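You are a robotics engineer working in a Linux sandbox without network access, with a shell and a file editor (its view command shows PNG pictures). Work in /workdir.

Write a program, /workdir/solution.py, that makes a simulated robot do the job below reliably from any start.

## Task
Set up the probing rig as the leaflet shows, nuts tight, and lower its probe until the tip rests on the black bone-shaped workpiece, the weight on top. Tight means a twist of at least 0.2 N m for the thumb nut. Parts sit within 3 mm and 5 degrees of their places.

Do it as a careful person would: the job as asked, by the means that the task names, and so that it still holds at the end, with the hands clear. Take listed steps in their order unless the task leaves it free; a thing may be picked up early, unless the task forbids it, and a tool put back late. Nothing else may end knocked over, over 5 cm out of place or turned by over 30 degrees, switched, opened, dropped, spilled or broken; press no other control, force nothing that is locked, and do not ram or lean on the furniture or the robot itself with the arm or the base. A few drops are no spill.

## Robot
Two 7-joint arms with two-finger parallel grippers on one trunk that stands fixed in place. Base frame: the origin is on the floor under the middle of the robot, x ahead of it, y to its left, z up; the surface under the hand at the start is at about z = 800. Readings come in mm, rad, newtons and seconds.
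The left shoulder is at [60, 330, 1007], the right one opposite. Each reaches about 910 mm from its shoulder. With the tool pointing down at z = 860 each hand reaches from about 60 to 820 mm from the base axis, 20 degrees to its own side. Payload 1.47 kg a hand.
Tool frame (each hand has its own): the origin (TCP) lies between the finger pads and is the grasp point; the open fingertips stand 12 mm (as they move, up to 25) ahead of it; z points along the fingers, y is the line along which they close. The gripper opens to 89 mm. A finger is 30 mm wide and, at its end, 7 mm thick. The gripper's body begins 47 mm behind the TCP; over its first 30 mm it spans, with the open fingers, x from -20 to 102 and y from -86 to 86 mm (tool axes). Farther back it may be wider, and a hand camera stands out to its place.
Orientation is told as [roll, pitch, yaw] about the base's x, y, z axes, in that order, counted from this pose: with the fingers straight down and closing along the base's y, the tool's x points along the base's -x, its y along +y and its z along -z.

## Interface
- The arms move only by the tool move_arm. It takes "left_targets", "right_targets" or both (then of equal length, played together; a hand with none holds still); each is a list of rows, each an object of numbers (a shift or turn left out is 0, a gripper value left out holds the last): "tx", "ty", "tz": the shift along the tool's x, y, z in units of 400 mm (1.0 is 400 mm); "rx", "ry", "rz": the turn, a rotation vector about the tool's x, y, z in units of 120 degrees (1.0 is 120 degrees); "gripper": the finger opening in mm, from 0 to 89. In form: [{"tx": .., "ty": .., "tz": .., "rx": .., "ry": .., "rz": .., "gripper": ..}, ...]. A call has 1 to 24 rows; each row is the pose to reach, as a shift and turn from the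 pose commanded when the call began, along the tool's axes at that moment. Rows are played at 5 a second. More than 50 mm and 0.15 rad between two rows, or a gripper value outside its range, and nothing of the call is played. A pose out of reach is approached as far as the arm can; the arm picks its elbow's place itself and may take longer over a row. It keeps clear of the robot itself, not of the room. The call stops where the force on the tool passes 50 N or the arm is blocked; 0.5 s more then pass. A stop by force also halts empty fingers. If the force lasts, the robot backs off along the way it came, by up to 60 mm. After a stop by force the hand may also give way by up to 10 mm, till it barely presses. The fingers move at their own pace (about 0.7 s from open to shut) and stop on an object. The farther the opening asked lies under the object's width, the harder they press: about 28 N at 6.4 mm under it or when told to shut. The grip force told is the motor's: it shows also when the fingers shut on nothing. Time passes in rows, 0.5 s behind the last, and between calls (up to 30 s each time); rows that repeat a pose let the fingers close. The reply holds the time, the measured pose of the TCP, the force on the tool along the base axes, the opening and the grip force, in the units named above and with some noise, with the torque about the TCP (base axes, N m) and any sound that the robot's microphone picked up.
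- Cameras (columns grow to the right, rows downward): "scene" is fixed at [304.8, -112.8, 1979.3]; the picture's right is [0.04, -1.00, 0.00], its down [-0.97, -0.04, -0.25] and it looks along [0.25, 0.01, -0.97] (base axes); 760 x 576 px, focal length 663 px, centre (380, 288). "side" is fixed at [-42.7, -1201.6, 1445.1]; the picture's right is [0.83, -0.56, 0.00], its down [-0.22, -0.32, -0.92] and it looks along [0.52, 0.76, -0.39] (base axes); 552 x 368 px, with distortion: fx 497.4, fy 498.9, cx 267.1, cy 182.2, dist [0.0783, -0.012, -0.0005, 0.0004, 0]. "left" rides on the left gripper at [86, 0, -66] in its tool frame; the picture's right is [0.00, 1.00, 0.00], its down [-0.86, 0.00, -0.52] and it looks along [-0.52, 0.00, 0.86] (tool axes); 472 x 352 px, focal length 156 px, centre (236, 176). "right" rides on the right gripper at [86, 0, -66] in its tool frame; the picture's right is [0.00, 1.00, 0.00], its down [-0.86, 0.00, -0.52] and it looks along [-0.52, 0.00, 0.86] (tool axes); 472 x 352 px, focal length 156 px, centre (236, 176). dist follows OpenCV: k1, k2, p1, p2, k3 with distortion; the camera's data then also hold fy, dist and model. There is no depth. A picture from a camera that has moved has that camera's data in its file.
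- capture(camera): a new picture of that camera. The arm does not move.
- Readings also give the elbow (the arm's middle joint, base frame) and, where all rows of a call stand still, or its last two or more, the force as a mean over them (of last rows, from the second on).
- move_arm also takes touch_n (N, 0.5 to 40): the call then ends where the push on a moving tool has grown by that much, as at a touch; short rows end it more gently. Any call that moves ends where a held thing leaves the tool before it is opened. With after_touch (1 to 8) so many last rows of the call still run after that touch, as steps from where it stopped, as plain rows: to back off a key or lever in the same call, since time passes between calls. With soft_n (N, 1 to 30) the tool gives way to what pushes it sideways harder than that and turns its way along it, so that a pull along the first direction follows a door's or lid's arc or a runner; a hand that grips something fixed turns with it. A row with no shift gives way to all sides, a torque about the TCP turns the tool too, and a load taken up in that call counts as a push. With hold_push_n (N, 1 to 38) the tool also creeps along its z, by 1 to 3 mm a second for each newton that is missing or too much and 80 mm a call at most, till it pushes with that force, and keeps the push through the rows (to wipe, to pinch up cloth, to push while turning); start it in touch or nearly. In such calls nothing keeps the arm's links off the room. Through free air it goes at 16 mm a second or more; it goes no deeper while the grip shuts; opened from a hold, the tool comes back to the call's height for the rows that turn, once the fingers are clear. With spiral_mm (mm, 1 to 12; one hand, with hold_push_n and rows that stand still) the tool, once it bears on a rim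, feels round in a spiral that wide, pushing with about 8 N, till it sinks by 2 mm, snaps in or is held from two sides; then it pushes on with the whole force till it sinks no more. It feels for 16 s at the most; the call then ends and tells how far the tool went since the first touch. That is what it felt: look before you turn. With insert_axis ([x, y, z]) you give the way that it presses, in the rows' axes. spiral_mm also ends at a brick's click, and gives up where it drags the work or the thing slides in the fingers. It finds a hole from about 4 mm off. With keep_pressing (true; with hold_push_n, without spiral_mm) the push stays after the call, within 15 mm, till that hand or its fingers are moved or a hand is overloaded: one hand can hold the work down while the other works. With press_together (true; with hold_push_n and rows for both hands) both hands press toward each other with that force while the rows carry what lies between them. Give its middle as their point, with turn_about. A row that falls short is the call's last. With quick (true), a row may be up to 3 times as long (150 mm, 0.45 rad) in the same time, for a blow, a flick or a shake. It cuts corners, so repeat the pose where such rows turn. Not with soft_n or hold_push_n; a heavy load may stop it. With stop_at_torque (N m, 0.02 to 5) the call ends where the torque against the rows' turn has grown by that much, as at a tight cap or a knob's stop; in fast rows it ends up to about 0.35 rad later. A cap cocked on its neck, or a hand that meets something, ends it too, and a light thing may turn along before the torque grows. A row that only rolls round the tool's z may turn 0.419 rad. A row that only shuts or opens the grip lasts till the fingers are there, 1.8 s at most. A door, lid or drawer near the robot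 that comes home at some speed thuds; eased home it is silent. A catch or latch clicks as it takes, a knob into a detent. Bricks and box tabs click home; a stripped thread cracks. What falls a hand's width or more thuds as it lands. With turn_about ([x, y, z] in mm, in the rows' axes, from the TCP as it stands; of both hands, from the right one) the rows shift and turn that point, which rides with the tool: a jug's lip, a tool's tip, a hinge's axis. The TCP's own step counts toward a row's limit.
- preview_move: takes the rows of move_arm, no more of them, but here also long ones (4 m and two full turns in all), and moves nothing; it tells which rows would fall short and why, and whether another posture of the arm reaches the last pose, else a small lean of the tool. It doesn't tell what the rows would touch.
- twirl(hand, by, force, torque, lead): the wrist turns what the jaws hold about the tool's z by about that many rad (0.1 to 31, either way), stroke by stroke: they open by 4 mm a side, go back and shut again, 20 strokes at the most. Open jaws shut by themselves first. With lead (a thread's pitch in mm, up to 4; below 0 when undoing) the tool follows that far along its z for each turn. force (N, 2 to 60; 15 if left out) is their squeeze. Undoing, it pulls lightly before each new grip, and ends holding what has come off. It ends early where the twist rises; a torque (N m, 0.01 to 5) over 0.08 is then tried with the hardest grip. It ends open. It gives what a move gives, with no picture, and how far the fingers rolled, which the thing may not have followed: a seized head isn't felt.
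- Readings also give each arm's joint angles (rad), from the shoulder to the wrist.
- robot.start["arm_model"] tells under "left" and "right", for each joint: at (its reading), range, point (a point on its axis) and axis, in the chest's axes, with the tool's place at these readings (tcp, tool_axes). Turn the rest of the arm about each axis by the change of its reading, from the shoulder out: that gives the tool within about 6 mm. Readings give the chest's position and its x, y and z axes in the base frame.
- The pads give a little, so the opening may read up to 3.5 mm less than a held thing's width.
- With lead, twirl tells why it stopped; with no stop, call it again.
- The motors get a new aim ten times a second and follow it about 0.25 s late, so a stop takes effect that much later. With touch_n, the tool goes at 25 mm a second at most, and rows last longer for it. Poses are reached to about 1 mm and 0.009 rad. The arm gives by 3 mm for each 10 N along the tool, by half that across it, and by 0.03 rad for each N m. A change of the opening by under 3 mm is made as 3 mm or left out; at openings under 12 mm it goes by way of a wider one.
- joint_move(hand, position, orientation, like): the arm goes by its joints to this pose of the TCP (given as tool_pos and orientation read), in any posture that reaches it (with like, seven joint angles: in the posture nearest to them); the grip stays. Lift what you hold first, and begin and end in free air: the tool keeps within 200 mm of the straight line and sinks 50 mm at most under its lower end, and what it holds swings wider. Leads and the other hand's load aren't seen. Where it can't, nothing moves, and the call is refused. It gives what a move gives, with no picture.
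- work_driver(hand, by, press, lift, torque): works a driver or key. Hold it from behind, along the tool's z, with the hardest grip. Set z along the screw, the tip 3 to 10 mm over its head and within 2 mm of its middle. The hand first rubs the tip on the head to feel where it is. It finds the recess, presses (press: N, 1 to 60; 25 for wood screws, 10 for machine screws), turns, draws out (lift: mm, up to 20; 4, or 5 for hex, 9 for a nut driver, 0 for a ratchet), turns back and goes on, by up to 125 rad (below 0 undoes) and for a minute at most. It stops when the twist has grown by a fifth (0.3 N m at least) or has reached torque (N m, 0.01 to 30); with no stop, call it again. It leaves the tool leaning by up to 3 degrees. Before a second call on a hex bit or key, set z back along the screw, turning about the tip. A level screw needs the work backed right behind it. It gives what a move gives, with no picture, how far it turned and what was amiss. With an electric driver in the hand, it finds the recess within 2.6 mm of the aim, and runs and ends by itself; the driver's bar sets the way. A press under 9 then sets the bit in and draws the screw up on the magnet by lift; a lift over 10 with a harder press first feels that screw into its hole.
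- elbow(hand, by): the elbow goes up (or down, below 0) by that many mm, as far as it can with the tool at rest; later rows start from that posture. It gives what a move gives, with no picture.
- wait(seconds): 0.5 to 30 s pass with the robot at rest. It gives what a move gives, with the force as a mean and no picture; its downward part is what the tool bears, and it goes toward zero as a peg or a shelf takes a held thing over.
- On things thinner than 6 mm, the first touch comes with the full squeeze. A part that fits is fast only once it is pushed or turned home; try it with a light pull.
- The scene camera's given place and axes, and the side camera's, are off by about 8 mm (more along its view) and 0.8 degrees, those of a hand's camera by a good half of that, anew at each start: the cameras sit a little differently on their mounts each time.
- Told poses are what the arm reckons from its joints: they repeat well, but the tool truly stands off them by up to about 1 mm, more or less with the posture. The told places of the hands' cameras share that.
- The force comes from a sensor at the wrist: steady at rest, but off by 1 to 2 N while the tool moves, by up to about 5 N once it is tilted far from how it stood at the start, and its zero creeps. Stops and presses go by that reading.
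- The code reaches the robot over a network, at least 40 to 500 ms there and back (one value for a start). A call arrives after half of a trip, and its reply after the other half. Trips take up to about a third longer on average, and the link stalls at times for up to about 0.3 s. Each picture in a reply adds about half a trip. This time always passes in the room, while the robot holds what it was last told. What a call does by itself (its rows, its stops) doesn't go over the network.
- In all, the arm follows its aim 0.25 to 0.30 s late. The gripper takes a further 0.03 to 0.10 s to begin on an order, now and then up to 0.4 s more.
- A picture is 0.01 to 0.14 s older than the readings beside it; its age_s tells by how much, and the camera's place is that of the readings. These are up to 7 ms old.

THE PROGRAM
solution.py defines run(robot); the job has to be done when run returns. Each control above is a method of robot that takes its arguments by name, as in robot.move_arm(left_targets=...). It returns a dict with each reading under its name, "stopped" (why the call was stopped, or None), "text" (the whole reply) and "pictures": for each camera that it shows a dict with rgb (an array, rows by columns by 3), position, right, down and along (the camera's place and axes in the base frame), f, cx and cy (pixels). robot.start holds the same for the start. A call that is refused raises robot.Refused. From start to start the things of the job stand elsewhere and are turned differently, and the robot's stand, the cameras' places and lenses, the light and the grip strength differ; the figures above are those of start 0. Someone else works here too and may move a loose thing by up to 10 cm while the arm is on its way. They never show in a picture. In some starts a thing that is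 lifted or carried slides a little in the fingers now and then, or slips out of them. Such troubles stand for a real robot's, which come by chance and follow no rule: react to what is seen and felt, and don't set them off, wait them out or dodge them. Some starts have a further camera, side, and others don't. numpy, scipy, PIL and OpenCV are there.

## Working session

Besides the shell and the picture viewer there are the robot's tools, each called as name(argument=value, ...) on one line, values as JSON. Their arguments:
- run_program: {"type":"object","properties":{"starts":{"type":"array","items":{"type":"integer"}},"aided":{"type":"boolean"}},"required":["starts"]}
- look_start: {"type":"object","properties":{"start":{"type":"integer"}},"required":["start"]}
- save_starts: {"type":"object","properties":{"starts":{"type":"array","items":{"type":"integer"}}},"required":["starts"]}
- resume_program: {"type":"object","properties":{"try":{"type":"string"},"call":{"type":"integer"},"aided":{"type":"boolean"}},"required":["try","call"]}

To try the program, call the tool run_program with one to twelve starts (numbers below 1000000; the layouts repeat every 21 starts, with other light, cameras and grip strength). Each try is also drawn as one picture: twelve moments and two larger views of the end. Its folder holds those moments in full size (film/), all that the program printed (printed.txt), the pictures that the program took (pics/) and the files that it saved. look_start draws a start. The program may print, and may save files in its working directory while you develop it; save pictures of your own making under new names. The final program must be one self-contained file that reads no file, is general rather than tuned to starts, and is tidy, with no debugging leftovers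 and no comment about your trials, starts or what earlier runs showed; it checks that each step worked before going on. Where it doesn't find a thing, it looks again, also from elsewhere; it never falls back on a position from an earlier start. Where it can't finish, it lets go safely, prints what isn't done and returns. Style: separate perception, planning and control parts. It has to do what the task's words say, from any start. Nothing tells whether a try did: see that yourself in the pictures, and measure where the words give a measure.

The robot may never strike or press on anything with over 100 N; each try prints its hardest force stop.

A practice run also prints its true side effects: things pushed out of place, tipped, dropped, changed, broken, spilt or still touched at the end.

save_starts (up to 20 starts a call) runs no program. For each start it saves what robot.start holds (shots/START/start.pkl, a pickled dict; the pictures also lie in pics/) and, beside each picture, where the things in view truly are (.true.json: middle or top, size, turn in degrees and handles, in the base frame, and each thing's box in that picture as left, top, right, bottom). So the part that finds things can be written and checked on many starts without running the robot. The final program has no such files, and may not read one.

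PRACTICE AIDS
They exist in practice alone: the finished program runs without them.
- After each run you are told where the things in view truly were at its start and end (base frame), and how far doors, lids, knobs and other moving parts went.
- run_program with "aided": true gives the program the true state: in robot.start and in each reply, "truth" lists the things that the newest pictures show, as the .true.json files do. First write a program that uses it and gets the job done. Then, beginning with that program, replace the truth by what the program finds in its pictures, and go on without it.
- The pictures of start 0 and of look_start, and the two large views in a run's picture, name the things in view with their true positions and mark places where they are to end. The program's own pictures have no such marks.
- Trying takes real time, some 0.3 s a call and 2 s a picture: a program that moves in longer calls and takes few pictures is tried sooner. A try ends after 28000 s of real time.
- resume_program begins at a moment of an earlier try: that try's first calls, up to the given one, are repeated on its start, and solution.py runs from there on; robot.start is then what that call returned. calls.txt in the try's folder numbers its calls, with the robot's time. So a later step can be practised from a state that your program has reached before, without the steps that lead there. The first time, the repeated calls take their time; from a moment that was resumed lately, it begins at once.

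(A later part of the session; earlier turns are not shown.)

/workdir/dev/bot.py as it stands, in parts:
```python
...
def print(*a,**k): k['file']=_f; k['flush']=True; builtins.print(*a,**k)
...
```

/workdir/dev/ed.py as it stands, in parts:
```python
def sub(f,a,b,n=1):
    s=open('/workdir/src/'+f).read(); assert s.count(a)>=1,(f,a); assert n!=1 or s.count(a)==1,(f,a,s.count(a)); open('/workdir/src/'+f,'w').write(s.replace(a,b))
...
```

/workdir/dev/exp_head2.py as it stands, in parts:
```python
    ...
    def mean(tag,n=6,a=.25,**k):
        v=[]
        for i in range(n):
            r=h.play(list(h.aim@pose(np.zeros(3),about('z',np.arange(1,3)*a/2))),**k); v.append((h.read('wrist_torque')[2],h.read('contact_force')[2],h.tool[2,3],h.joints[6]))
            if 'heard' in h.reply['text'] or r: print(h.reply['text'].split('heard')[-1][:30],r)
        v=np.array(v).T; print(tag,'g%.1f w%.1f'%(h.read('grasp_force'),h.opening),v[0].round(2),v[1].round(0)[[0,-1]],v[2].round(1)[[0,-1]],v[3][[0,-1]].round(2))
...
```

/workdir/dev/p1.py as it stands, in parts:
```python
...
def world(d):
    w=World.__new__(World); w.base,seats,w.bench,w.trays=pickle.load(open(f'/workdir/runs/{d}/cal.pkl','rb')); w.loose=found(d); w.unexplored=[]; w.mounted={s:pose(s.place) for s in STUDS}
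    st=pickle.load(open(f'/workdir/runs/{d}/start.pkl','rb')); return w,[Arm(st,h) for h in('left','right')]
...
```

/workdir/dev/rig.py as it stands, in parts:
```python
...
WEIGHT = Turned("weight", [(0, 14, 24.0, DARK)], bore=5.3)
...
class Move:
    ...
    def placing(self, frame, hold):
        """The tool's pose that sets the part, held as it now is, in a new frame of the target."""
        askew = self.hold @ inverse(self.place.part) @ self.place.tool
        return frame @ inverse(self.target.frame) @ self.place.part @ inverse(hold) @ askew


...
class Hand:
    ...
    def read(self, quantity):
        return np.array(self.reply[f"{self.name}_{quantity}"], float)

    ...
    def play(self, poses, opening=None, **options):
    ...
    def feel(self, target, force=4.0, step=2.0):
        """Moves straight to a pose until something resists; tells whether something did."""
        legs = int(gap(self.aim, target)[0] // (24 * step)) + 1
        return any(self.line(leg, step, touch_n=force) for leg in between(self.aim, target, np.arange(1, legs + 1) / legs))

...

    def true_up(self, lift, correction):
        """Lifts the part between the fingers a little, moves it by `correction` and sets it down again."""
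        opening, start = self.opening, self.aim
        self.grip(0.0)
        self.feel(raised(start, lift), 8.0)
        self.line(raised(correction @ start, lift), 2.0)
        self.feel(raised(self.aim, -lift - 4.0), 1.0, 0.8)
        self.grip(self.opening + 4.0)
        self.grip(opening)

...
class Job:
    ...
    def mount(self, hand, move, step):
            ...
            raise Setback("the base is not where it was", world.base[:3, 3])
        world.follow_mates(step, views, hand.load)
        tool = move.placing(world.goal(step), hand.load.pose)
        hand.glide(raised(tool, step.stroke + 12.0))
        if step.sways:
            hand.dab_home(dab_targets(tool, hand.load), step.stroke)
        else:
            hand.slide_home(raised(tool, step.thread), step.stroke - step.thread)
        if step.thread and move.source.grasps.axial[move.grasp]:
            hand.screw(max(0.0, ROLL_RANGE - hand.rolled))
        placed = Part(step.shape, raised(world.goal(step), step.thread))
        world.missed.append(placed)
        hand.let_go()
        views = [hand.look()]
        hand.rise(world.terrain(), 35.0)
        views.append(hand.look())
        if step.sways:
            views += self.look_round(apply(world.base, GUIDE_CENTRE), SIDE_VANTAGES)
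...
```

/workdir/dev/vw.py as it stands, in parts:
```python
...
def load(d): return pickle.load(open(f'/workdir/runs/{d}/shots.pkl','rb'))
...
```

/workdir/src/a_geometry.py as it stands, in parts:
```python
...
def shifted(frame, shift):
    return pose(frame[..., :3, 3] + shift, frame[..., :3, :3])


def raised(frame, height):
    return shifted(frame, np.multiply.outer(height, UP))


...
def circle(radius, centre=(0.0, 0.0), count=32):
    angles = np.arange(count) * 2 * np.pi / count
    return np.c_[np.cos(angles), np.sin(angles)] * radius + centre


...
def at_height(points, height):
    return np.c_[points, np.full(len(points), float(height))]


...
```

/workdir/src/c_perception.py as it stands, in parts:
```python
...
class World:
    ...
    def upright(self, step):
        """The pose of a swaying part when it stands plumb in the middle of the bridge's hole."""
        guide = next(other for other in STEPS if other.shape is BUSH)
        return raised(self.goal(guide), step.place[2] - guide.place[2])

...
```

```bash
cd /workdir && sed -n '127,160p;321,428p' src/c_perception.py; sed -n '205,295p;329,377p' src/b_shapes.py
```

```text
def score(shape, poses, views, wide=False):
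    """How well the views bear out each pose, from 0 to 1: edges where they belong, and the right colours."""
    found, sought, right_colour, coloured = np.zeros((4, len(poses)), np.float32)
    centres = apply(poses, shape.anchor)
    for view in views:
        pixels, depths = view.project(centres)
        margin = shape.size * view.focal / np.maximum(depths, 20.0)
        near = (depths > 20.0) & np.all(np.abs(pixels - view.centre) < view.centre + margin[:, None], axis=1)
        if view.tool is not None:
            near &= np.linalg.norm(centres - view.eye, axis=1) < 330.0 + shape.size
        chosen = np.flatnonzero(near)
        for batch in np.array_split(chosen, len(chosen) // 1500 + 1) if len(chosen) else ():
            pixels, depths, normals, lengths, marks = outline_in(view, shape, poses[batch], False)
            index, seen = view.cells(pixels, depths)
            direction = np.rint(np.arctan2(normals[..., 1], normals[..., 0]) * (DIRECTIONS / np.pi)).astype(np.int32)
            lengths = lengths * seen
            response = view.edges[wide][(direction % DIRECTIONS) * (view.rows * view.columns) + index]
            found[batch] += np.sum(lengths * response, 1) / 255
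            sought[batch] += lengths.sum(1)
            if len(marks.tones):
                index, seen = view.cells(*view.project(apply(poses[batch], marks.spots)))
                weights = marks.spot_weights * seen
                right_colour[batch] += np.sum(weights * view.tones[marks.tones, index], 1)
                coloured[batch] += weights.sum(1)
    return found / (sought + 40.0) * (0.15 + 0.85 * (right_colour + 1e-3) / (coloured + 1e-3))


def plainness(view, shape, before, after):
    """By how many pixels the visible marks of a shape move, on average, from one pose to another."""
    pixels, _, _, lengths, marks = outline_in(view, shape, before[None], True)
    moved = view.project(apply(after, marks.points[0]))[0]
    return np.average(np.linalg.norm(moved - pixels[0], axis=1), weights=lengths[0] + 1e-6)


def resting_poses(shape, places, rotations):
    """The shape in each rotation with its anchor over each place and its lowest point at that place's height."""
    turned = shape.anchor @ np.swapaxes(rotations, 1, 2)
    turned[:, 2] = np.min(rotations[:, 2] @ shape.skin.T, 1)
    return pose(places[:, None] - turned, rotations).reshape(-1, 4, 4)


def likely_places(shape, views, places, height):
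    """The places over which most views show the shape's colour or, for bare metal, some edge."""
    points = places + (height if shape.round else shape.height + 3.0) * UP
    hits, looks = np.zeros((2, len(places)))
    for view in views:
        pixels, depths = view.project(points)
        index, seen = view.cells(pixels, depths)
        seen &= np.linalg.norm(points - view.eye, axis=1) < 330.0
        bare = shape.radius * view.focal / np.maximum(depths, 20.0) if shape.cue in (METAL, BLUE) else 0.0
        hits += seen * (view.distances[shape.cue][index] <= np.maximum(6.0, 1.3 * bare + 1.0))
        looks += seen
    return places[hits > 0.55 * looks + 0.3]


def overlap(first, second):
    """Whether two parts would take up the same room."""
    if np.linalg.norm(first.centre - second.centre) > 2.0 * (first.shape.size + second.shape.size):
        return False
    return any(np.any(one.shape.contains(apply(inverse(one.pose) @ other.pose, other.shape.core)))
               for one, other in ((first, second), (second, first)))


def grounded(shape, poses, ground):
    """Which poses rest on or near the ground without lying inside it."""
    return ((ground.headroom(apply(poses, shape.core), -3.0) > -1.0)
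            & (ground.headroom(apply(poses, shape.skin), 0.0) < 14.0))


def settled(shape, frame, ground):
    """The pose set down on the level surface that it all but stands or lies on, or the pose as it is."""
    slack = 0.09 if shape.size < 30.0 else 0.035
    flat = unit(frame[:3, 2] * [1.0, 1.0, 0.0])
    for axis in (UP, -UP, flat) if shape in (DOWEL, COLUMN, BUSH) else (UP, -UP):
        if frame[:3, 2] @ axis > np.cos(slack):
            frame = aligned(frame, axis, shape.anchor)
            drop = apply(frame, shape.skin)[:, 2].min() - ground.height(apply(frame, shape.anchor), 1.5)
            if abs(drop) < 4.5:
                return raised(frame, -drop)
    skin = apply(frame, shape.skin)
    drop = max(ground.headroom(skin, 0.0), min(ground.headroom(skin, -3.0), 0.0))
    return raised(frame, -drop) if -4.5 < drop < 2.5 else frame


def refit_resting(shape, frame, views, ground, across=1.5):
    """Refits a part that rests on the ground, keeping it there."""
    frame = settled(shape, frame, ground)
    wobble = 1e-3 if tilt(frame) < 1e-3 else 0.5 / shape.size
    found = fit(shape, frame, views, leeway(across, 0.3, wobble, min(0.1, across / shape.size)))
    found.pose = settled(shape, found.pose, ground)
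    return found


def slide_along(shape, frame, views):
    """The best of the poses along the shape's long axis."""
    poses = frame @ pose(np.outer(np.arange(-12.0, 12.1, 1.5), UP if shape.round else [1.0, 0.0, 0.0]))
    return poses[np.argmax(score(shape, poses, views))]


def refine(shape, frame, views):
    wobble = min(0.15, 3.0 / shape.size)
    return fit(shape, frame, views, leeway(3.0, 3.0, wobble, wobble))


def attitudes(shape):
    """Sets of rotations in which a part may be found, the likeliest set first."""
    def all_round(count, lean_axis, leans):
        count //= 1 + (shape.reversible and leans[0] != 1.0)
        span = np.pi if shape.reversible and leans[0] != 1.0 else 2 * np.pi
        return np.vstack([about("z", np.arange(count) * span / count) @ about(lean_axis, lean) for lean in leans])

    if not shape.round:
        return [all_round(120 if shape is BRIDGE else 48, "x", leans) for leans in ([0.0], [-0.6, 0.6], [-1.57, 1.57])]
    lying = all_round(60 if shape is PROBE else 36 if shape is COLUMN else 24, "y", [np.pi / 2])
    if shape is PROBE:
        return [np.eye(3)[None], lying]
    return [np.eye(3)[None], lying, all_round(16, "y", [1.0])] + [about("x", [np.pi])] * (shape in (BUSH, NUT))


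def find_candidates(shape, views, ground, places, rotations, count):
    """Candidates for a part that rests at one of the places in about one of the rotations."""
    height = np.median(apply(resting_poses(shape, np.zeros((1, 3)), rotations), shape.anchor)[:, 2])
    poses = resting_poses(shape, likely_places(shape, views, places, height), rotations)
    poses = poses[ground.headroom(apply(poses, shape.core[::3]), 0.0) > -7.0]
    if not len(poses):
        return []
    starts = 10 + 4 * count if len(rotations) == 1 or not shape.round else 50
    poses = poses[best_apart(shape, poses, score(shape, poses, views, wide=True), starts, 9.0)]
    poses, scores = climb(shape, poses, views, np.array([2.0] * 3 + [min(0.15, 4.0 / shape.size)] * 3))
    scores *= grounded(shape, poses, ground)
    return judged(shape, poses[best_apart(shape, poses, scores, count + 3, 12.0)], views, ground)


def judged(shape, poses, views, ground):
    """Parts fitted from these rough poses, each with how well the views bear it out."""
    fits = [refit_resting(shape, refine(shape, slide_along(shape, frame, views), views).pose, views, ground)
            for frame in poses]
    poses = np.array([found.pose for found in fits]).reshape(-1, 4, 4)
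    scores = score(shape, poses, views) * grounded(shape, poses, ground)
    return [Part(shape, found.pose, float(np.sqrt(found.support * value))) for found, value in zip(fits, scores)]


BALL = Turned("datum ball", [(0, 11, 6.0, METAL), (11, 25, 11.0, METAL), (25, 37, 3.5, METAL)], ball=(46, 10.0, METAL))
COLUMN = Turned("column", [(0, 72, 11.0, METAL)], bore=5.0)
NUT = Turned("thumb nut", [(0, 5.5, 7.0, BRASS), (5.5, 16, 13.5, BRASS)], bore=4.0)
BUSH = Turned("guide bush", [(0, 11, 8.0, RED), (11, 25, 14.0, RED)], bore=5.8)
PROBE = Turned("probe", [(10, 85, 5.0, METAL), (85, 99, 11.0, DARK), (99, 105, 21.0, METAL), (105, 123, 21.0, BLUE),
                         (123, 129, 21.0, METAL), (129, 147, 4.8, METAL)], ball=(3, 3.0, RED), anchor=114)
WEIGHT = Turned("weight", [(0, 14, 24.0, DARK)], bore=5.3)
BONE = Flat("bone-shaped workpiece", [blend_outline(BONE_STROKES, 16.0)], 26.0, [((-40, 0), 7.2), ((40, 0), 7.2)],
            [(-56, 0), (-40, 16), (-40, -16), (-22, 0), (-8, 0), (8, 0), (24, 0), (40, 11), (40, -11)], DARK, BONE_GRIPS)
BOW = Flat("bowed workpiece", [blend_outline(BOW_STROKES, 14.0)], 26.0, [((-30, 0), 7.2), ((30, 0), 7.2)],
           [(-38, -7), (-18, 4), (-18, 18), (0, 8), (0, 22), (18, 4), (18, 18), (38, -7)], DARK, BOW_GRIPS)
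BRIDGE = Flat("bridge", [BRIDGE_OUTLINE], 12.0, [((-100, 0), 5.0), ((0, 0), 8.5), ((100, 0), 5.0)],
              [(x, y) for x in (-75, -30, 30, 75) for y in (-9, 9)], METAL, BRIDGE_GRIPS, reversible=True,
              coarse_step=14.0)

# The base's frame has its origin in the middle of its top face.
BASE_THICKNESS, HOLE_DEPTH, STUD_HEIGHT = 18.0, 12.0, 98.0
BONE_PLACE, BOW_PLACE, ROUND_PLACE, BALL_PLACE = (0.0, 40.0), (-62.0, -52.0), (32.0, -45.0), (98.0, -45.0)
DOWEL_PLACES = [(-40.0, 40.0), (40.0, 40.0), (-92.0, -52.0), (-32.0, -52.0), ROUND_PLACE]
STUD_PLACES, GUIDE_CENTRE = [(-100.0, 40.0), (100.0, 40.0)], (*BONE_PLACE, 85.0)
BASE_OUTLINE = rectangle(-125, 125, -85, 85)
BASE = Flat("base", [BASE_OUTLINE], BASE_THICKNESS, spots=lattice([-110, -70, 0, 75, 110], [-70, 0, 75]), tone=DARK)
STUD = Turned("stud", [(0, STUD_HEIGHT, 4.0, METAL)])
BASE_PRINT = Flat("base print",
                  [blend_outline(BONE_STROKES, 16.0, 2.0) + BONE_PLACE, circle(24.0, ROUND_PLACE, 64),
                   blend_outline(BOW_STROKES, 14.0, 2.0) + BOW_PLACE],
                  0.0, [(place, 8.0) for place in DOWEL_PLACES + [BALL_PLACE]], printed=True, coarse_step=6.0)


@dataclass(eq=False)
class Step:
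    """A part's place in the base's frame, how far it goes down into that place, how much of it is then out of sight,
    the earlier parts that it goes onto, how much of its way down it has to be screwed, and whether it then sways
    about the middle of the guide bush."""

    shape: object
    place: tuple
    stroke: float
    sunk: float = 0.0
    mates: tuple = ()
    thread: float = 0.0
    sways: bool = False


def read_leaflet():
    """The base's two studs, and the steps of the leaflet in their order."""
    studs = tuple(Step(STUD, (*place, 0.0), 0.0) for place in STUD_PLACES)
    dowels = [Step(DOWEL, (*place, -HOLE_DEPTH), HOLE_DEPTH, HOLE_DEPTH) for place in DOWEL_PLACES]
    workpieces = [Step(shape, (*place, 0.0), DOWEL.height - HOLE_DEPTH, mates=tuple(mates)) for shape, place, mates
                  in ((ROUND, ROUND_PLACE, dowels[4:]), (BOW, BOW_PLACE, dowels[2:4]), (BONE, BONE_PLACE, dowels[:2]))]
    ball = Step(BALL, (*BALL_PLACE, -11.0), 11.0, 11.0)
    columns = [Step(COLUMN, stud.place, STUD_HEIGHT, mates=(stud,)) for stud in studs]
    bridge = Step(BRIDGE, (*BONE_PLACE, 72.0), STUD_HEIGHT - 72.0, mates=studs)
    nuts = [Step(NUT, (*stud.place[:2], 84.0), STUD_HEIGHT - 84.0, mates=(stud,), thread=7.5) for stud in studs]
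    bush = Step(BUSH, (*BONE_PLACE, 73.0), 11.0, 11.0, (bridge,))
    probe = Step(PROBE, (*BONE_PLACE, BONE.height), 98.0 - BONE.height, mates=(bush,), sways=True)
    weight = Step(WEIGHT, (*BONE_PLACE, BONE.height + 129.0), 18.0, mates=(probe,), sways=True)
    return studs, [*dowels, *workpieces, ball, *columns, bridge, *nuts, bush, probe, weight]


STUDS, STEPS = read_leaflet()
TRAY_PARTS = [(BONE, BOW, ROUND, BALL, DOWEL), (PROBE, BRIDGE, WEIGHT, BUSH, NUT, COLUMN)]
PART_SHAPES = (BONE, BOW, PROBE, BRIDGE, ROUND, WEIGHT, BUSH, NUT, COLUMN, BALL, DOWEL)
THREAD_PITCH, TIGHT = 1.25, 0.2

# The bench's frame has its origin on the table top, midway between the places of the two trays.
TABLE_LEVEL, TRAY_HEIGHT = 800.0, 6.0
TRAY_PLACES = [(0.0, 300.0), (0.0, -300.0)]
TRAY_OUTLINE = rectangle(-105, 105, -140, 140)
BOARD_OUTLINE = rectangle(135, 435, -143, 307) @ about("z", -0.0215)[:2, :2] + [7.7, -2.5]
TABLE_OUTLINE = rectangle(-380, 450, -625, 760)
TRAY = Flat("tray", [TRAY_OUTLINE], TRAY_HEIGHT, coarse_step=14.0)
BOARD = Flat("breadboard", [BOARD_OUTLINE], 14.5, coarse_step=14.0)
BENCH = Flat("bench", [TRAY_OUTLINE + place for place in TRAY_PLACES] + [BOARD_OUTLINE], TRAY_HEIGHT,
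             spots=lattice([160, 200], [-110, 80, 270]), tone=DARK, coarse_step=30.0)
PLATE = Flat("steel plate", [rectangle(-20, 312, 483, 775)], 16.0)
BENCH_CLUTTER = ([prism(rectangle(200, 435, -143, 210), 15.0, 95.0)]
                 + [prism(circle(19.0, (x, 513), 12), 16.0, 34.0) for x in (5, 288)]
                 + [prism(rectangle(x, x + 8, -590, -158), 0.0, min(300.0, (x - 142) * 1.9)) for x in range(150, 330, 8)])
SOCKET = Turned("socket", [(0, 8, 10.0, METAL)], bore=6.8)
TUBE = Turned("tube", [(0, 42, 9.5, METAL)], bore=6.0)
PEG = Turned("peg", [(0, 12, 4.0, METAL)])
REST = Flat("rest", [rectangle(-22, 22, -5, 5)], 10.0)
TUBE_PLACE = (0.0, 70.0)
TRAY_HOLDERS = [[(SOCKET, (-70.0, y)) for y in range(-108, 109, 54)] + [(SOCKET, (-5.0, 30.0))],
                [(TUBE, TUBE_PLACE), (PEG, (0.0, -40.0)), (PEG, (0.0, -100.0)), (PEG, (-70.0, -15.0)),
                 (REST, (75.0, -65.0)), (REST, (75.0, 65.0))]]

CAMERA_PLACE = np.array([86.0, 0.0, -66.0])


class Part:
    """A part whose pose is known."""

    shape: object
    pose: np.ndarray
    support: float = 1.0
    examined: bool = False

    @property
    def centre(self):
        return apply(self.pose, self.shape.anchor)

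    @property
    def skin(self):
        return apply(self.pose, self.shape.skin)

    def pieces(self):
        return [apply(self.pose, piece) for piece in self.shape.pieces]


class Terrain:
    """A height map of convex pieces on the table."""

    CELL, CORNER, SHAPE = 1.5, np.array([100.0, -800.0]), (640, 1120)

    def __init__(self, floor, pieces):
        self.floor = floor
        self.maps = {0.0: np.full(self.SHAPE, floor, np.float32)}
        for piece in sorted(pieces, key=lambda corners: corners[:, 2].max()):
            cells = np.int32(np.rint((piece[:, 1::-1] - self.CORNER[::-1]) / self.CELL * 16))
            cv2.fillConvexPoly(self.maps[0.0], cv2.convexHull(cells), float(piece[:, 2].max()), shift=4)

    def height(self, points, margin=0.0):
        """The greatest height within `margin` of each point or, for a margin below zero, the least."""
        if margin not in self.maps:
            step = min(margin, 7.5)
            self.height(np.zeros((1, 3)), margin - step)
            reach = np.arange(-int(abs(step) / self.CELL), int(abs(step) / self.CELL) + 1) * self.CELL
            disc = np.uint8(np.hypot(*np.meshgrid(reach, reach)) <= abs(step) + 0.3)
            self.maps[margin] = (cv2.dilate if step > 0.0 else cv2.erode)(self.maps[margin - step], disc)
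        row, column = (np.clip((points[..., k] - self.CORNER[k]) / self.CELL + 0.5, 0, self.SHAPE[k] - 1).astype(np.int32)
                       for k in range(2))
        return self.maps[margin].ravel()[row * self.SHAPE[1] + column]

    def headroom(self, points, margin):
        """How far each set of points stays above everything within `margin` of it."""
        return np.min(points[..., 2] - self.height(points, margin), -1)
```

```bash
cd /workdir && python3 - <<'X'
import json,glob,numpy as np
fs=sorted(glob.glob('/workdir/runs/029_start104/pics/*.json'),key=lambda f:int(f.split('/')[-1].split('_')[0]))
print(len(fs))
for f in fs[-62:]:
    d=json.load(open(f)); p=np.array(d['position']); a=np.array(d['along']); dn=np.array(d['down'])
    r=a*0.98+dn*-0.2; t=(815-p[2])/r[2]
    print(f.split('/')[-1][:-5],(p+t*r).round(0)[:2],end=' | ')
print()
for f in fs[35:125]:
    d=json.load(open(f)); p=np.array(d['position']); a=np.array(d['along']); dn=np.array(d['down'])
    r=a*0.98+dn*-0.2; t=(815-p[2])/r[2]
    print(f.split('/')[-1][:-5],(p+t*r).round(0)[:2],end=' | ')
X
```

```text
378
1644_right [745.  41.] | 1648_right [787. -35.] | 1653_right [788.  64.] | 1658_right [703.  88.] | 1664_right [869. -29.] | 1668_right [803. -60.] | 1671_right [803. -59.] | 1674_right [803. -60.] | 1677_right [802. -60.] | 1680_right [803. -60.] | 1685_left [730.  -3.] | 1699_left [709. -89.] | 1705_left [790. -30.] | 1711_left [785.  69.] | 1716_left [931.  26.] | 1719_left [933.  25.] | 1722_left [931.  25.] | 1725_left [954.  45.] | 1728_left [953.  42.] | 1731_left [953.  46.] | 1734_left [952.  46.] | 1737_left [954.  46.] | 1740_left [963.  30.] | 1743_left [965.  30.] | 1746_left [961.  31.] | 1749_left [964.  30.] | 1752_left [962.  32.] | 1755_left [962.  33.] | 1758_left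 [964.  31.] | 1761_left [962.  32.] | 1764_left [964.  31.] | 1767_left [962.  33.] | 1770_left [962.  31.] | 1773_left [964.  30.] | 1776_left [961.  31.] | 1779_left [964.  30.] | 1782_left [963.  31.] | 1785_left [962.  31.] | 1788_left [965.  30.] | 1791_left [961.  30.] | 1794_left [964.  31.] | 1797_left [963.  32.] | 1800_left [962.  30.] | 1803_left [964.  31.] | 1806_left [960.  31.] | 1810_left [964.  31.] | 1813_left [963.  32.] | 1816_left [962.  31.] | 1819_left [961.  27.] | 1822_left [961.  31.] | 1825_left [964.  31.] | 1828_left [962.  31.] | 1831_left [961.  31.] | 1834_left [960.  26.] | 1837_left [959.  31.] | 1840_left [963.  30.] | 1843_left [962.  31.] | 1846_left [961.  31.] | 1849_left [960.  26.] | 1852_left [959.  31.] | 1855_left [962.  30.] | 1858_left [961.  31.] | 
152_right [ 770. -374.] | 155_right [ 770. -372.] | 159_right [ 769. -371.] | 166_right [ 545. -381.] | 169_right [ 546. -380.] | 173_right [ 545. -378.] | 177_left [796. 547.] | 181_left [796. 548.] | 184_left [796. 550.] | 191_left [558. 185.] | 194_left [577. 179.] | 204_left [695.  56.] | 207_left [685.  46.] | 213_left [686.  45.] | 217_left [700.  59.] | 223_left [619. 326.] | 226_left [619. 326.] | 236_left [760. -39.] | 239_left [760. -39.] | 246_left [760. -38.] | 249_left [760. -39.] | 253_left [714. -11.] | 256_left [712. -10.] | 259_left [712. -10.] | 263_left [712. -11.] | 266_left [713. -11.] | 269_left [803.  20.] | 272_left [804.  19.] | 276_left [803.  19.] | 282_left [729. 309.] | 285_left [732. 309.] | 295_left [735. -53.] | 303_left [475. 551.] | 306_left [477. 552.] | 316_left [711.  -8.] | 319_left [710.  -7.] | 322_left [709.  -7.] | 325_left [710.  -8.] | 328_left [711.  -7.] | 332_left [804. -25.] | 335_left [804. -24.] | 338_left [804. -24.] | 343_left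 [442. 531.] | 346_left [462. 544.] | 356_left [707.  -0.] | 364_left [454. 539.] | 367_left [468. 547.] | 377_left [711.  -8.] | 380_left [711.  -7.] | 383_left [711.  -7.] | 386_left [711.  -8.] | 389_left [712.  -7.] | 396_left [800.  79.] | 400_left [801.  79.] | 403_left [800.  81.] | 408_left [480. 554.] | 411_left [479. 553.] | 421_left [712. -66.] | 429_left [480. 553.] | 432_left [480. 553.] | 442_left [713.  -7.] | 445_left [713.  -5.] | 448_left [712.  -5.] | 451_left [712.  -6.] | 454_left [713.  -6.] | 459_left [800.  89.] | 464_left [801.  91.] | 468_left [801.  92.] | 473_left [385. 612.] | 476_left [392. 598.] | 486_left [811. -13.] | 494_left [387.  58.] | 497_left [394.  68.] | 506_left [703. -12.] | 509_left [701. -11.] | 513_left [701. -12.] | 516_left [701. -12.] | 519_left [703. -12.] | 523_left [804. -21.] | 526_left [804. -20.] | 529_left [803. -21.] | 536_right [439. 142.] | 539_right [456. 161.] | 549_right [701.  -5.] | 557_right [389.  49.] | 560_right [401.  62.] | 569_right [709.  -8.] | 572_right [708.  -8.] | 576_right [707.  -9.] | 579_right [708.  -8.] | 
```

```bash
cd /workdir && for r in 20 4 3 19 6; do echo "#### $r"; python3 lg.py 028_start$r s 2>/dev/null | grep -E "nograsp|not found" | cut -c1-1500; done; cat lg.py
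```

```text
#### 20
 11 bridg@584 584: nograsp bridge [ 769. -373.  814.] tilt 33 sup 0.59 584: nudge R [  -0. -136.    0.] lean 12 [t7 R13.4 15>15] 639: DROP [ 750. -107.  951.] !639  the bridge slipped [t7 R10.0 18>10] !679  the fingers did not get hold of the bridge 698: nograsp bridge [ 789. -232.  806.] tilt 0 sup 0.72 698: nudge R [ -0. -76.   0.] lean 18 725: nograsp bridge [ 790. -306.  806.] tilt 0 sup 0.88 725: nudge R [  -0. -136.    0.] lean 22 751: nograsp bridge [ 791. -440.  806.] tilt 0 sup 0.84 751: nudge R [ -0. -88.   0.] lean 17 777: nograsp bridge [ 791. -523.  806.] tilt 0 sup 0.87 777: nudge R [-88. -88.   0.] lean 23 813: sweep 970: sweep 1127: sweep !1235  dev limit
#### 4
 10 colum@883 883: nograsp column [ 712. -421.  811.] tilt 90 sup 0.60 883: nudge R [-112.    0.    0.] lean 64 927: nograsp column [ 741. -380.  811.] tilt 90 sup 0.39 !927  there is no way to take the column 946: nograsp column [ 742. -381.  811.] tilt 90 sup 0.39 !946  there is no way to take the column 964: nograsp column [ 713. -400.  818.] tilt 88 sup 0.49 964: nudge R [-112.    0.    0.] lean 7 1004: nograsp column [ 716. -293.  817.] tilt 80 sup 0.46 1004: nudge R [-97.  26.   0.] lean 7 [t90 R2.5 -30>60] 1063: DROP [ 642. -166.  912.] !1063  the column slipped [t70 R1.8 -5>70] !1100  the fingers did not get hold of the column [t76 R2.6 -11>65] !1129  the fingers did not get hold of the column 1146: nograsp column [ 692. -189.  811.] tilt 90 sup 0.42 1146: nudge R [  -0. -136.    0.] lean 2 1190: nograsp column [ 696. -321.  815.] tilt 90 sup 0.52 1190: nudge R [-118.  -68.    0.] lean 9 1233: nograsp column [ 725. -400.  821.] tilt 90 sup 0.53 1233: nudge R [-124.    0.    0.] lean 25 [t90 R5.8 -13>85]
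 14 guide@1989 [L0.5] 2005: DROP [ 495.  164. 1004.] !2005  the guide bush slipped 2036: nograsp guide  [563. 139. 830.] tilt 180 sup 0.51 2036: nudge L [-76.   0.   0.] lean 21 2063: nograsp guide  [564. 139. 830.] tilt 180 sup 0.44 2063: nudge L [-76.   0.   0.] lean 30 2090: nograsp guide  [563. 142. 830.] tilt 180 sup 0.41 2090: nudge L [-15.  -4.   0.] lean 23 2116: nograsp guide  [549. 140. 841.] tilt 166 sup 0.43 2116: nudge R [-76.   0.   0.] lean 16 !2124  the fingers did not meet the guide bush 2142: nograsp guide  [552. 142. 831.] tilt 6 sup 0.39 2142: nudge L [-15.  -4.   0.] lean 18 2168: sweep 2327: nograsp guide  [537. 139. 830.] tilt 180 sup 0.42 2327: nudge L [-64.   0.   0.] lean 40 2354: nograsp guide  [505. 141. 830.] tilt 180 sup 0.40 2354: nudge L [-39. -10.   0.] lean 4 2380: nograsp guide  [503. 140. 833.] tilt 170 sup 0.54 2380: nudge R [-16.   0.   0.] lean 13 2409: nograsp guide  [496. 141. 833.] tilt 167 sup 0.48 2409: nudge R [-50. -87.   0.] lean 13 2439: nograsp guide  [485. 123. 830.] tilt 180 sup 0.52 2439: nudge L [ -8. -14.   0.] lean 7 2466: nograsp guide  [479. 110. 830.] tilt 180 sup 0.58 2466: nudge L [ -32. -120.    0.] lean 3 [t90 L7.0 18>15 via] [t90 L2.0 -5>85]
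#### 3
 15 probe@1032 [R0.2] 1048: DROP [ 555.   34. 1068.] !1048  the probe slipped 1080: nograsp probe [520.   1. 841.] tilt 98 sup 0.56 1080: nudge L [-112.    0.    0.] lean 2 1120: nograsp probe [510.   1. 841.] tilt 99 sup 0.57 1120: nudge L [-27.   7.   0.] lean 1 1148: nograsp probe [505.   2. 840.] tilt 94 sup 0.49 1148: nudge L [28.  0.  0.] lean 1 1175: nograsp probe [513.   1. 841.] tilt 98 sup 0.55 1175: nudge R [-136.    0.    0.] lean 0 1217: nograsp probe [508.   1. 841.] tilt 98 sup 0.55 1217: nudge R [-52.   0.   0.] lean 2 1243: nograsp probe [471.  11. 840.] tilt 96 sup 0.55 1243: nudge L [  35. -131.    0.] lean 2 1283: nograsp probe [471.   4. 840.] tilt 93 sup 0.53 1283: nudge R [-39. -10.   0.] lean 3 1310: nograsp probe [452.   1. 839.] tilt 91 sup 0.55 1310: nudge R [-136.    0.    0.] lean 2 1348: nograsp probe [454.  -2. 839.] tilt 92 sup 0.55 1348: nudge L [-136.    0.    0.] lean 1 1376: sweep [t111 R3.4 61>-50] 1594: tilt 2.0/2 [-1.7  1. ]
#### 19
 10 colum@580 [R0.8] 596: DROP [510.  98. 980.] !596  the column slipped 613: nograsp column [532.  79. 829.] tilt 90 sup 0.76 613: nudge R [-20.  20.   0.] lean 0 640: nograsp column [532.  80. 829.] tilt 90 sup 0.80 640: nudge L [-28.  28.   0.] lean 3 665: nograsp column [531.  79. 829.] tilt 90 sup 0.79 665: nudge L [-28.  28.   0.] lean 4 690: nograsp column [504. 106. 829.] tilt 90 sup 0.82 690: nudge L [-11.  11.   0.] lean 1 [t90 L7.3 70>-20]
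#### 6
 15 probe@1235 [t90 L3.1 41>-50] 1254: DROP [ 691.  -27. 1125.] !1254  the probe slipped 1275: sweep !1423  the probe was not found 1446: sweep !1593  the probe was not found 1616: sweep !1763  the probe was not found 1786: sweep !1886  dev limit
import sys,glob,re
def err(l):
    m=re.search(r'TRUTH \[([^\]]*)\]',l)
    return max(abs(float(x)) for x in m.group(1).split()) if m else 0
for d in sorted(glob.glob(f'runs/{sys.argv[1]}*')):
    print('#####',d); L=open(d+'/log.txt').read().split('\n'); mode=sys.argv[2] if len(sys.argv)>2 else 's'
    if mode in('s','S'):
        out=''
        for l in L:
            n=l[1:].split(' ')[0]
            if '=== STEP' in l: out+='\n'+l.split('STEP')[1][:9]+f'@{n}'
            elif 'PLAN' in l: out+=' '+re.sub(r'.*tilt (\d+) sup \S+ (\w) cost (\S+) grasp \S+ lean (\S+) (.{3}).*',r'[t\1 \2\3 \4 \5]',l).replace(' 0>0 dir','').replace(' dir','').replace('t0 ','')
            elif 'SETBACK' in l: out+=f' !{n} '+l.split('SETBACK')[1][:70]
            elif 'spiral' in l: out+=f' spiral@{n}'
            elif 'NOTE' in l: out+=f' {n}:'+l.split('NOTE')[1][:90]
            elif 'Error' in l: out+=' '+l[:100]
            elif ' END' in l: out+='\n'+l
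            elif mode=='S' and ' fit ' in l and err(l)>2.5: out+=f" {l.split()[4][:9]}@{n}e{err(l):.0f}"
        print(out[1:])
    else:
        a,b=int(sys.argv[2]),int(sys.argv[3]); on=False
        for l in L:
            if l.startswith('['): on=a<=int(l[1:].split(' ')[0])<=b
            if on and ' wait ' not in l and not('joint' in l and 'STOP' not in l and len(sys.argv)<5): print(re.sub(r' +',' ',re.sub(r'^\[(\d+) \S+ \S+\]',r'\1',l)).replace('[ ','[').replace(' ]',']').replace('touch_n=','t').replace('move_','m').replace('. ',' ').replace('.]',']')[:260])
```

```bash
cd /workdir && ls runs/029_start106/pics | grep scene; ls runs/029_start106/film; python3 - <<'X'
import cv2,numpy as np,glob
out=[]
for s in (106,104):
    a=cv2.imread(glob.glob(f'/workdir/runs/029_start{s}/pics/*_scene.png')[0]).astype(np.float32); b=cv2.imread(sorted(glob.glob(f'/workdir/runs/029_start{s}/film/11*'))[0]).astype(np.float32)
    print(a.shape,b.shape,a.mean((0,1)),b.mean((0,1)))
    d=np.abs(cv2.GaussianBlur(a-b,(0,0),1.0)).max(2)
    out.append(np.hstack([a,cv2.cvtColor(np.clip(d*5,0,255),cv2.COLOR_GRAY2BGR)]))
cv2.imwrite('/workdir/pics/a.png',np.vstack(out))
X
```

```text
000_scene.json
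000_scene.png
004_scene.json
004_scene.png
00_0s.png
01_70s.png
02_200s.png
03_535s.png
04_927s.png
05_1266s.png
06_1752s.png
07_2414s.png
08_3153s.png
09_3877s.png
10_4524s.png
11_5065s.png
(576, 760, 3) (400, 640, 3) [111.45958 128.96098 138.89091] [ 93.53177 108.55606 116.45916]Traceback (most recent call last):
  File "<stdin>", line 6, in <module>
ValueError: operands could not be broadcast together with shapes (576,760,3) (400,640,3) 
```

View /workdir/pics/a.png

```text
The path /workdir/pics/a.png does not exist. Please provide a valid path.
```

```bash
cd /workdir && python3 lg.py 028_start19 1194 1245 | cut -c1-200; python3 lg.py 028_start1 1168 1200 | sed -n '1,40p' | cut -c1-200
```

```text
##### runs/028_start19
1194 fit _fit_base base p sup 0.75 seen 1063 moved [1.2 0.4 -0] [-0 0 -3] TRUTH [1.8 -1] yaw 99.22/100.0
1194 fit fit_mounted probe sup 0.59 seen 1836 moved [0.3 0.7 -0.6] [-14 -1 -0] TRUTH [0.5 -1.5 2.9] tilt 0.8/1
1194 NOTE tilt 0.8/1 [-0.1 0.8]
1194 === STEP 16 weight
1194 PLAN weight [580 -369 813] tilt 0 sup 0.65 R cost 0.9 grasp 0.74 lean 0>0 direct [473 61 973] 0
1198 r m 2 at [300.1 -479.9 1080.4] err [0.1 0.1 0.4] [-2 -2 4] F [0.2 -0.1 1] w60.1 
1201 fit follow_part weight sup 0.65 seen 249 moved [-0.7 -0.3 -0.3] [-0 -0 0] TRUTH [-0.6 -1 -0.3] tilt 0.0/0
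1202 r m 8 t8.0 at [579.4 -368.9 847.1] err [0 0.1 0.3] [2 2 2] F [0 0.2 1.3] w60.1 
1204 fit follow_part weight sup 0.70 seen 551 moved [-0.2 0.1 -0.5] [-0 -0 0] TRUTH [-0.8 -0.9 -0.5] tilt 0.0/0
1205 r m 1 t8.0 at [579.5 -368.9 847.1] err [0.3 -0 0.3] [2 2 2] F [0.1 0.1 1.1] w60.1 
1206 r m 7 t4.0 at [579.4 -368.9 834.8] err [0.2 -0 0.2] [2 2 2] F [-0.2 -0.1 0.9] w60.1 
1207 r m 2 at [579.4 -368.9 834.9] err [0.2 -0 0.3] [2 2 2] F [-0.1 -0.3 0.9] w48.0 
1208 r m 4 t12.0 at [579 -369.1 855.3] err [-0.2 -0.2 0.7] [2 2 2] F [0.3 0.1 -1.2] w48.0 
1212 r m 5 t8.0 at [473.3 61.7 1040.3] err [-0.1 0.2 0.7] [3 -3 -1] F [0 0.1 -0.8] w48.0 
1214 load TRUTH [0.2 -1.3 -0] tilt 0.2/0
1214 fit _fit_base base p sup 0.84 seen 710 moved [-0.7 -0.4 -0] [0 0 4] TRUTH [1 -1.5] yaw 99.44/100.0
1214 fit fit_mounted probe sup 0.63 seen 589 moved [1.3 0.9 -0.2] [-4 7 -0] TRUTH [0.8 -1.4 2.7] tilt 1.1/1
1215 r m 2 t8.0 at [473.9 62.4 1032.3] err [-0.4 0.3 0.5] [3 -3 -5] F [-0.1 -0.1 -0.9] w48.0 
1216 r m 4 t4.0 at [473.9 62.1 1024.3] err [-0.4 0 0.5] [3 -3 -5] F [-0.1 0.1 -1] w48.0 
1217 r m 5 t3.0 at [474.1 62.2 1013.9] err [-0.2 0.1 0.1] [1 -1 -5] F [0.2 0 -0.7] w48.0 
1218 r m 24 t1.5 at [474.2 62.2 1003.3] err [-0.1 0.1 10.5] [1 -1 -5] F [-0.1 -0.2 -0.7] w48.0 STOP touch 
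1219 r m 2 at [474.3 62.3 1003.4] err [0.1 0.1 0.1] [0 0 0] F [-0.1 -0.2 1.2] w59.6 
1220 r m 3 t8.0 at [473.9 62.1 1015.1] err [-0.3 -0.1 -0.2] [0 0 0] F [0 0.1 1.2] w59.6 
1223 r m 7 t12.0 at [473.8 62 1050.4] err [-0.4 -0.2 0.1] [0 0 0] F [-0.1 0.2 0.7] w59.6 
1238 fit _fit_base base p sup 0.80 seen 1811 moved [0.3 0.2 -0] [0 0 -1] TRUTH [1.3 -1.2] yaw 99.36/100.0
1238 fit fit_mounted weight sup 0.67 seen 1557 moved [0.2 -0.2 -1.6] [-8 -1 -0] TRUTH [0.7 -2 -0.6] tilt 0.5/1
1238 fit fit_mounted probe sup 0.49 seen 2047 moved [-0.8 0.5 0.3] [-13 -10 0] TRUTH [0 -1.8 0.9] tilt 2.9/1
1238 fit fit_mounted weight sup 0.67 seen 1591 moved [-1.3 -0.5 -1.6] [-8 -1 -0] TRUTH [0.7 -2 -0.6] tilt 0.5/1
1238 NOTE tilt 2.9/1 [2.3 1.7]
1241 END

##### runs/028_start1
1168 r m 5 t8.0 at [595.1 62.6 1037.4] err [0.1 -0.3 -0.5] [-1 -2 -4] F [-0.1 -0.2 -1.6] w47.9 
1170 load TRUTH [0.2 0.5 -0.2] tilt 0.1/1
1170 fit _fit_base base p sup 0.88 seen 597 moved [1.3 1.5 -0] [0 -0 0] TRUTH [-0.2 -0.3] yaw -90.15/-90.0
1170 fit fit_mounted probe sup 0.65 seen 480 moved [-0.7 -0.5 0.1] [-1 1 -0] TRUTH [-0.3 -1 0.4] tilt 1.1/1
1171 r m 2 t8.0 at [594.6 63.8 1029.9] err [-0.7 0.2 0.1] [-0 -2 -4] F [-0.3 -0.1 -1.6] w47.9 
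1172 r m 5 t4.0 at [595.1 63.7 1022.4] err [-0.2 0.1 0.6] [-2 -1 -4] F [-0.2 -0.1 -2] w47.9 
1173 r m 5 t3.0 at [595.5 63.8 1012.2] err [0.2 0.2 0.4] [-2 -1 -4] F [0 -0.3 -1.9] w47.9 
1174 r m 24 t1.5 at [595.8 63.6 1001.8] err [0.5 -0 11] [-2 -1 -4] F [-0.1 -0.4 -1.9] w47.9 STOP touch 
1175 r m 2 at [595.9 63.6 1002] err [0.1 0 0.2] [0 0 0] F [-0.1 0.1 0.1] w59.0 
1176 r m 4 t8.0 at [595.2 64 1017.9] err [-0.6 0.4 -0.3] [1 -1 0] F [0 0 -0.1] w59.0 
1179 r m 7 t12.0 at [595.2 63.8 1052.8] err [-0.6 0.2 -0.4] [0 0 0] F [-0.1 -0.1 -0.2] w59.0 
1197 fit _fit_base base p sup 0.82 seen 1817 moved [-0.7 -1 -0] [0 -0 -0] TRUTH [-1 -1.3] yaw -90.17/-90.0
1197 fit fit_mounted weight sup 0.55 seen 1440 moved [0.9 -0.3 -0.6] [-10 -3 -0] TRUTH [-1.4 -1.6 -1.6] tilt 0.9/1
1197 fit fit_mounted probe sup 0.41 seen 1890 moved [0.4 -0.4 -0.3] [-17 6 -0] TRUTH [-0.7 -2.6 0.2] tilt 1.0/1
1197 fit fit_mounted weight sup 0.53 seen 1536 moved [0.7 -0 -0.4] [14 -4 -0] TRUTH [-1.3 -1.6 -1.4] tilt 0.9/1
1197 NOTE tilt 1.0/1 [-1 0]
1200 END

##### runs/028_start12
1169 fit _fit_base base p sup 0.84 seen 2326 moved [0.5 -0.1 -0] [-0 -0 0] TRUTH [-0.3 1] yaw -168.66/-169.0
1169 fit fit_mounted probe sup 0.20 seen 3025 moved [-0 0.3 -0.4] [14 9 0] TRUTH [362.3 330.6 157] tilt 10.1/90
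1169 REVIEW [459 -90 815] 150.0 5 views; new: lacking ['prob']
1169 NOTE sweep
##### runs/028_start16
1168 r m 10 hold_push_n=38.0 at [697 -127.7 941.4] err [-0.2 -0.1 0] [6 -11 -2] F [-15.9 -5.9 38.3] w0.0 Tz0.02 j0.0 
1169 r m 2 hold_push_n=38.0 at [697.6 -128.4 941.6] err [2.7 0 0.2] [4 -15 9] F [-9.8 -4.2 36.6] w0.0 Tz0.19 j0.1 
1170 r m 2 hold_push_n=38.0 at [698 -129.9 941.7] err [1.8 -0.9 0.1] [0 -10 -3] F [-7.1 -4.8 37.2] w0.0 Tz0.23 j0.2 
1171 r m 2 hold_push_n=38.0 at [698.2 -131.3 941.6] err [3 -1.7 0] [2 -11 -3] F [-4.5 -5.2 37.2] w0.0 Tz0.26 j0.4 
1172 r m 2 hold_push_n=38.0 at [698 -132.5 941.6] err [0.4 -0.5 0] [5 -6 -2] F [-3.8 -5.3 38.3] w0.0 Tz0.26 j0.5 
1173 r m 2 hold_push_n=38.0 at [697.7 -133.5 941.6] err [0.6 -0.7 0] [-0 -4 -3] F [-1.9 -5.3 37.4] w0.0 Tz0.27 j0.6 
1174 r m 3 at [697.8 -133.4 941.6] err [0.7 -0.6 -15] [-4 1 -10] F [5.2 -3.4 20.1] w0.0 
1175 r m 3 at [694.7 -132.6 941.5] err [-3.1 0.8 -15.1] [-5 18 -0] F [2.5 -1.8 4.1] w0.0 
1176 r m 3 at [692.4 -130.5 952.4] err [-2.3 2.1 -4.1] [-2 8 2] F [-0.6 -0.5 -0.6] w0.0 
1176 NOTE twist 0.26
1177 r m 2 at [692.6 -130 952.1] err [0.2 0.5 -0.3] [3 1 7] F [-0.5 -0.2 -0.9] w0.0 
1178 r m 2 t8.0 at [697.7 -127.8 952] err [0.2 -0.4 -0.3] [3 2 2] F [-0.3 -0.4 -0.5] w0.0 
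1180 r m 9 t4.0 at [697.8 -127.7 941.4] err [0.3 -0.3 6.1] [1 2 2] F [-0.6 -0.3 0.1] w0.0 STOP touch 
1181 r m 10 hold_push_n=38.0 at [697.6 -127.7 941.5] err [-0.2 0 0.1] [4 -11 0] F [-15.3 -5.4 37.2] w0.0 Tz0.00 j0.0 
1182 r m 2 hold_push_n=38.0 at [698.2 -128.8 941.5] err [2.6 -0.4 0.1] [10 -18 5] F [-10.5 -4.3 37.2] w0.0 Tz0.19 j0.1 
```

```bash
cd /workdir && python3 - <<'X'
import pickle,glob,numpy as np,re
for d in sorted(glob.glob('runs/02[2-8]_*')):
    try: L=open(d+'/log.txt').read()
    except: continue
    m=re.findall(r'\[(\d+) \S+ \S+\] === STEP 16',L)
    if not m: continue
    n0=int(m[-1]); out=[]
    for f in sorted(glob.glob(d+'/dbg/v*.pkl')):
        n=int(f[-8:-4])
        if n<n0: continue
        T={t['name']:t for t in pickle.load(open(f,'rb'))['truth'] or []}
        if 'guide bush' in T and 'plunger probe' in T:
            b=np.array(T['guide bush']['centre']); p=T['plunger probe']; w=T.get('probe weight')
            s=f"t{p['tilt']}"
            if w and w['centre'][2]<990 and w['centre'][2]>970: s+=f" w{(np.array(w['centre'])-b)[:2].astype(int)}".replace('  ',' ').replace('[ ','[')
            if not out or out[-1][1]!=s: out.append((n-n0,s))
    print(d[5:],' '.join(f'{a}:{b}' for a,b in out))
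X
```

```text
024_start5 0:t2 28:t3 w[4 0]
025_start13 0:t2 28:t2 w[2 -3]
026_start11 0:t2 29:t3 w[-3 -2]
026_start14 0:t2 31:t3 w[0 -4]
026_start15 0:t1 28:t2 w[2 3]
026_start16 0:t1
026_start17 0:t2 28:t2 w[3 2]
026_start18 0:t2 27:t2 w[-1 -4]
026_start7 0:t2 27:t2 w[-3 -1]
028_start1 0:t1 28:t1 w[0 -1]
028_start16 0:t2 30:t3 w[-2 -3]
028_start19 0:t1 28:t1 w[1 2]
028_start3 0:t2 29:t3 w[4 0]
028_start4 0:t2 28:t2 w[4 1]
```

```bash
cd /workdir && cp -r src src_old_6 && sed -n '260,320p' src/c_perception.py && PYTHONPATH=dev python3 - <<'X'
from ed import *
sub(E,'''    def true_up(self, lift, correction):''','''    def stir(self, middle):
        """Leads the load round a place in a shrinking spiral, which works the foot of the rod it sits on to the middle."""
        start = raised(self.aim, 0.8)
        start[:2, 3] = middle[:2, 3]
        spiral = at_height(np.tile(circle(1.0, count=12), (6, 1)) * np.linspace(3.6, 0.0, 72)[:, None], 0.0)
        for turns in np.split(spiral, 3):
            self.play(shifted(start, turns))
        self.feel(raised(self.aim, -4.0), 1.5, 0.9)

    def true_up(self, lift, correction):''')
sub(F,'''        if step.thread and move.source.grasps.axial[move.grasp]:
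            hand.screw''','''        if step.shape is WEIGHT:
            hand.stir(move.placing(world.upright(step), hand.load.pose))
        if step.thread and move.source.grasps.axial[move.grasp]:
            hand.screw''')
X
cat dev/ed.py; for r in 024_start5 025_start13 026_start11 026_start14 026_start15 026_start17 026_start18 026_start7; do echo $r $(grep "=== STEP 16" runs/$r/log.txt) $(wc -l < runs/$r/calls.txt) $(head -1 runs/$r/log.txt | cut -c1-30); done; sed -n 66,76p src/a_geometry.py
```

```text
def leeway(across, up=1e-3, tilted=1e-5, turned=1e-5):
    """A spread for `fit`."""
    return np.array([across, across, up, tilted, tilted, turned])


def around(frame, pivot, reach, step, angles):
    """Poses shifted over the table and turned about the vertical."""
    shifts = spaced(-reach, reach, step)
    moves = lattice(shifts, shifts, [0.0], [0.0], [0.0], angles)
    return twisted(frame, moves, apply(frame, pivot))


def find_in_scene(shape, view, places, angles):
    """The best few poses of a large flat thing in the scene camera's picture."""
    poses = pose(places[:, None], about("z", angles)).reshape(-1, 4, 4)
    dark = view.tones[DARK][view.cells(*view.project(apply(poses, shape.spots[::2])))[0]].mean(1)
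    poses = poses[dark > 0.6]
    if not len(poses):
        return []
    poses = poses[best_apart(shape, poses, score(shape, poses, [view], wide=True), 8, 25.0, 0.2)]
    poses, scores = climb(shape, poses, [view], np.array([4, 4, 6, 0, 0, 3.0 / shape.size]), rounds=8)
    return [poses[k] for k in np.argsort(-scores)]


def find_print(view, guess, reach, angles):
    """Fits the base's printed pattern in one picture, searching round a guess."""
    poses = around(guess, np.zeros(3), reach, 2.5, angles)
    poses = poses[best_apart(BASE_PRINT, poses, score(BASE_PRINT, poses, [view], wide=True), 4, 6.0, 0.1)]
    poses, scores = climb(BASE_PRINT, poses, [view], np.array([2, 2, 4, 0.01, 0.01, 0.02]), rounds=8, tries=60)
    return fit(BASE_PRINT, poses[scores.argmax()], [view], leeway(9.0, 9.0, 0.03, 0.05), play=0.0)


def find_plate(shape, views, guess, reach, turned):
    """Fits a tray or board that lies flat near a guess."""
    poses = around(guess, shape.anchor, reach, 4.0, spaced(-turned, turned, 0.025))
    poses = poses[best_apart(shape, poses, score(shape, poses, views, wide=True), 3, 8.0, 0.05)]
    fits = [fit(shape, frame, views, leeway(3.0, turned=0.02)) for frame in poses]
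    return max(fits, key=lambda found: found.support)


def calibrate(sightings, base):
    """Finds the base and a hand camera's seat on its mount from (view, fit) pairs made with the camera as told."""
    arm_error = np.diag([0.5] * 3 + [0.002] * 3) ** 2
    whiten = [np.linalg.cholesky(np.linalg.inv(np.linalg.inv(found.information) + arm_error)).T for _, found in sightings]

    def unpack(values):
        return pose([values[0], values[1], base[2, 3]], about("z", values[2])), pose(values[3:6], turn(values[6:]))

    def misfit(values):
        frame, seat = unpack(values)
        rows = [values[3:] / ([8.0] * 3 + [0.012] * 3)]
        for (view, found), scale in zip(sightings, whiten):
            expected = view.told @ inverse(view.told @ seat) @ frame
            shift = apply(expected, BASE_PRINT.anchor) - apply(found.pose, BASE_PRINT.anchor)
            rows.append(scale @ np.r_[shift, turn_vector(expected[:3, :3] @ found.pose[:3, :3].T)])
        return np.concatenate(rows)

    start = np.r_[base[:2, 3], heading(base), np.zeros(6)]
    return unpack(least_squares(misfit, start, loss="soft_l1", f_scale=2.0, x_scale="jac").x)


def sub(f,a,b,n=1):
    s=open('/workdir/src/'+f).read(); assert s.count(a)>=1,(f,a); assert n!=1 or s.count(a)==1,(f,a,s.count(a)); open('/workdir/src/'+f,'w').write(s.replace(a,b))
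def cut(f,a,b,new):
    s=open('/workdir/src/'+f).read(); assert s.count(a)==1,(f,a,s.count(a)); i=s.index(a); j=s.index(b,i+1) if b else len(s); open('/workdir/src/'+f,'w').write(s[:i]+new+s[j:])
A,B,C,D,E,F='a_geometry.py','b_shapes.py','c_perception.py','d_planning.py','e_control.py','f_job.py'
024_start5 [936 1732s c10] === STEP 16 weight 986 [771 0s c0] === STEP 15 probe
025_start13 [782 1240s c3] === STEP 16 weight 829 [705 0s c0] === STEP 15 probe
026_start11 [762 1180s c61] === STEP 16 weight 812 [1 3s c0] l joint at [ 300.2
026_start14 [913 1449s c110] === STEP 16 weight 961 [1 3s c0] l joint at [ 299.5
026_start15 [996 1736s c100] === STEP 16 weight 1043 [1 3s c0] l joint at [ 299.9
026_start17 [818 1314s c73] === STEP 16 weight 868 [1 2s c0] l joint at [ 378.3
026_start18 [803 1248s c79] === STEP 16 weight 851 [1 3s c0] l joint at [ 299.7
026_start7 [856 1308s c92] === STEP 16 weight 903 [1 2s c0] l joint at [ 319.2
        return frame[..., :3, :3] @ points + frame[..., :3, 3]
    return points @ np.swapaxes(frame[..., :3, :3], -1, -2) + frame[..., None, :3, 3]


def shifted(frame, shift):
    return pose(frame[..., :3, 3] + shift, frame[..., :3, :3])


def raised(frame, height):
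    return shifted(frame, np.multiply.outer(height, UP))
```

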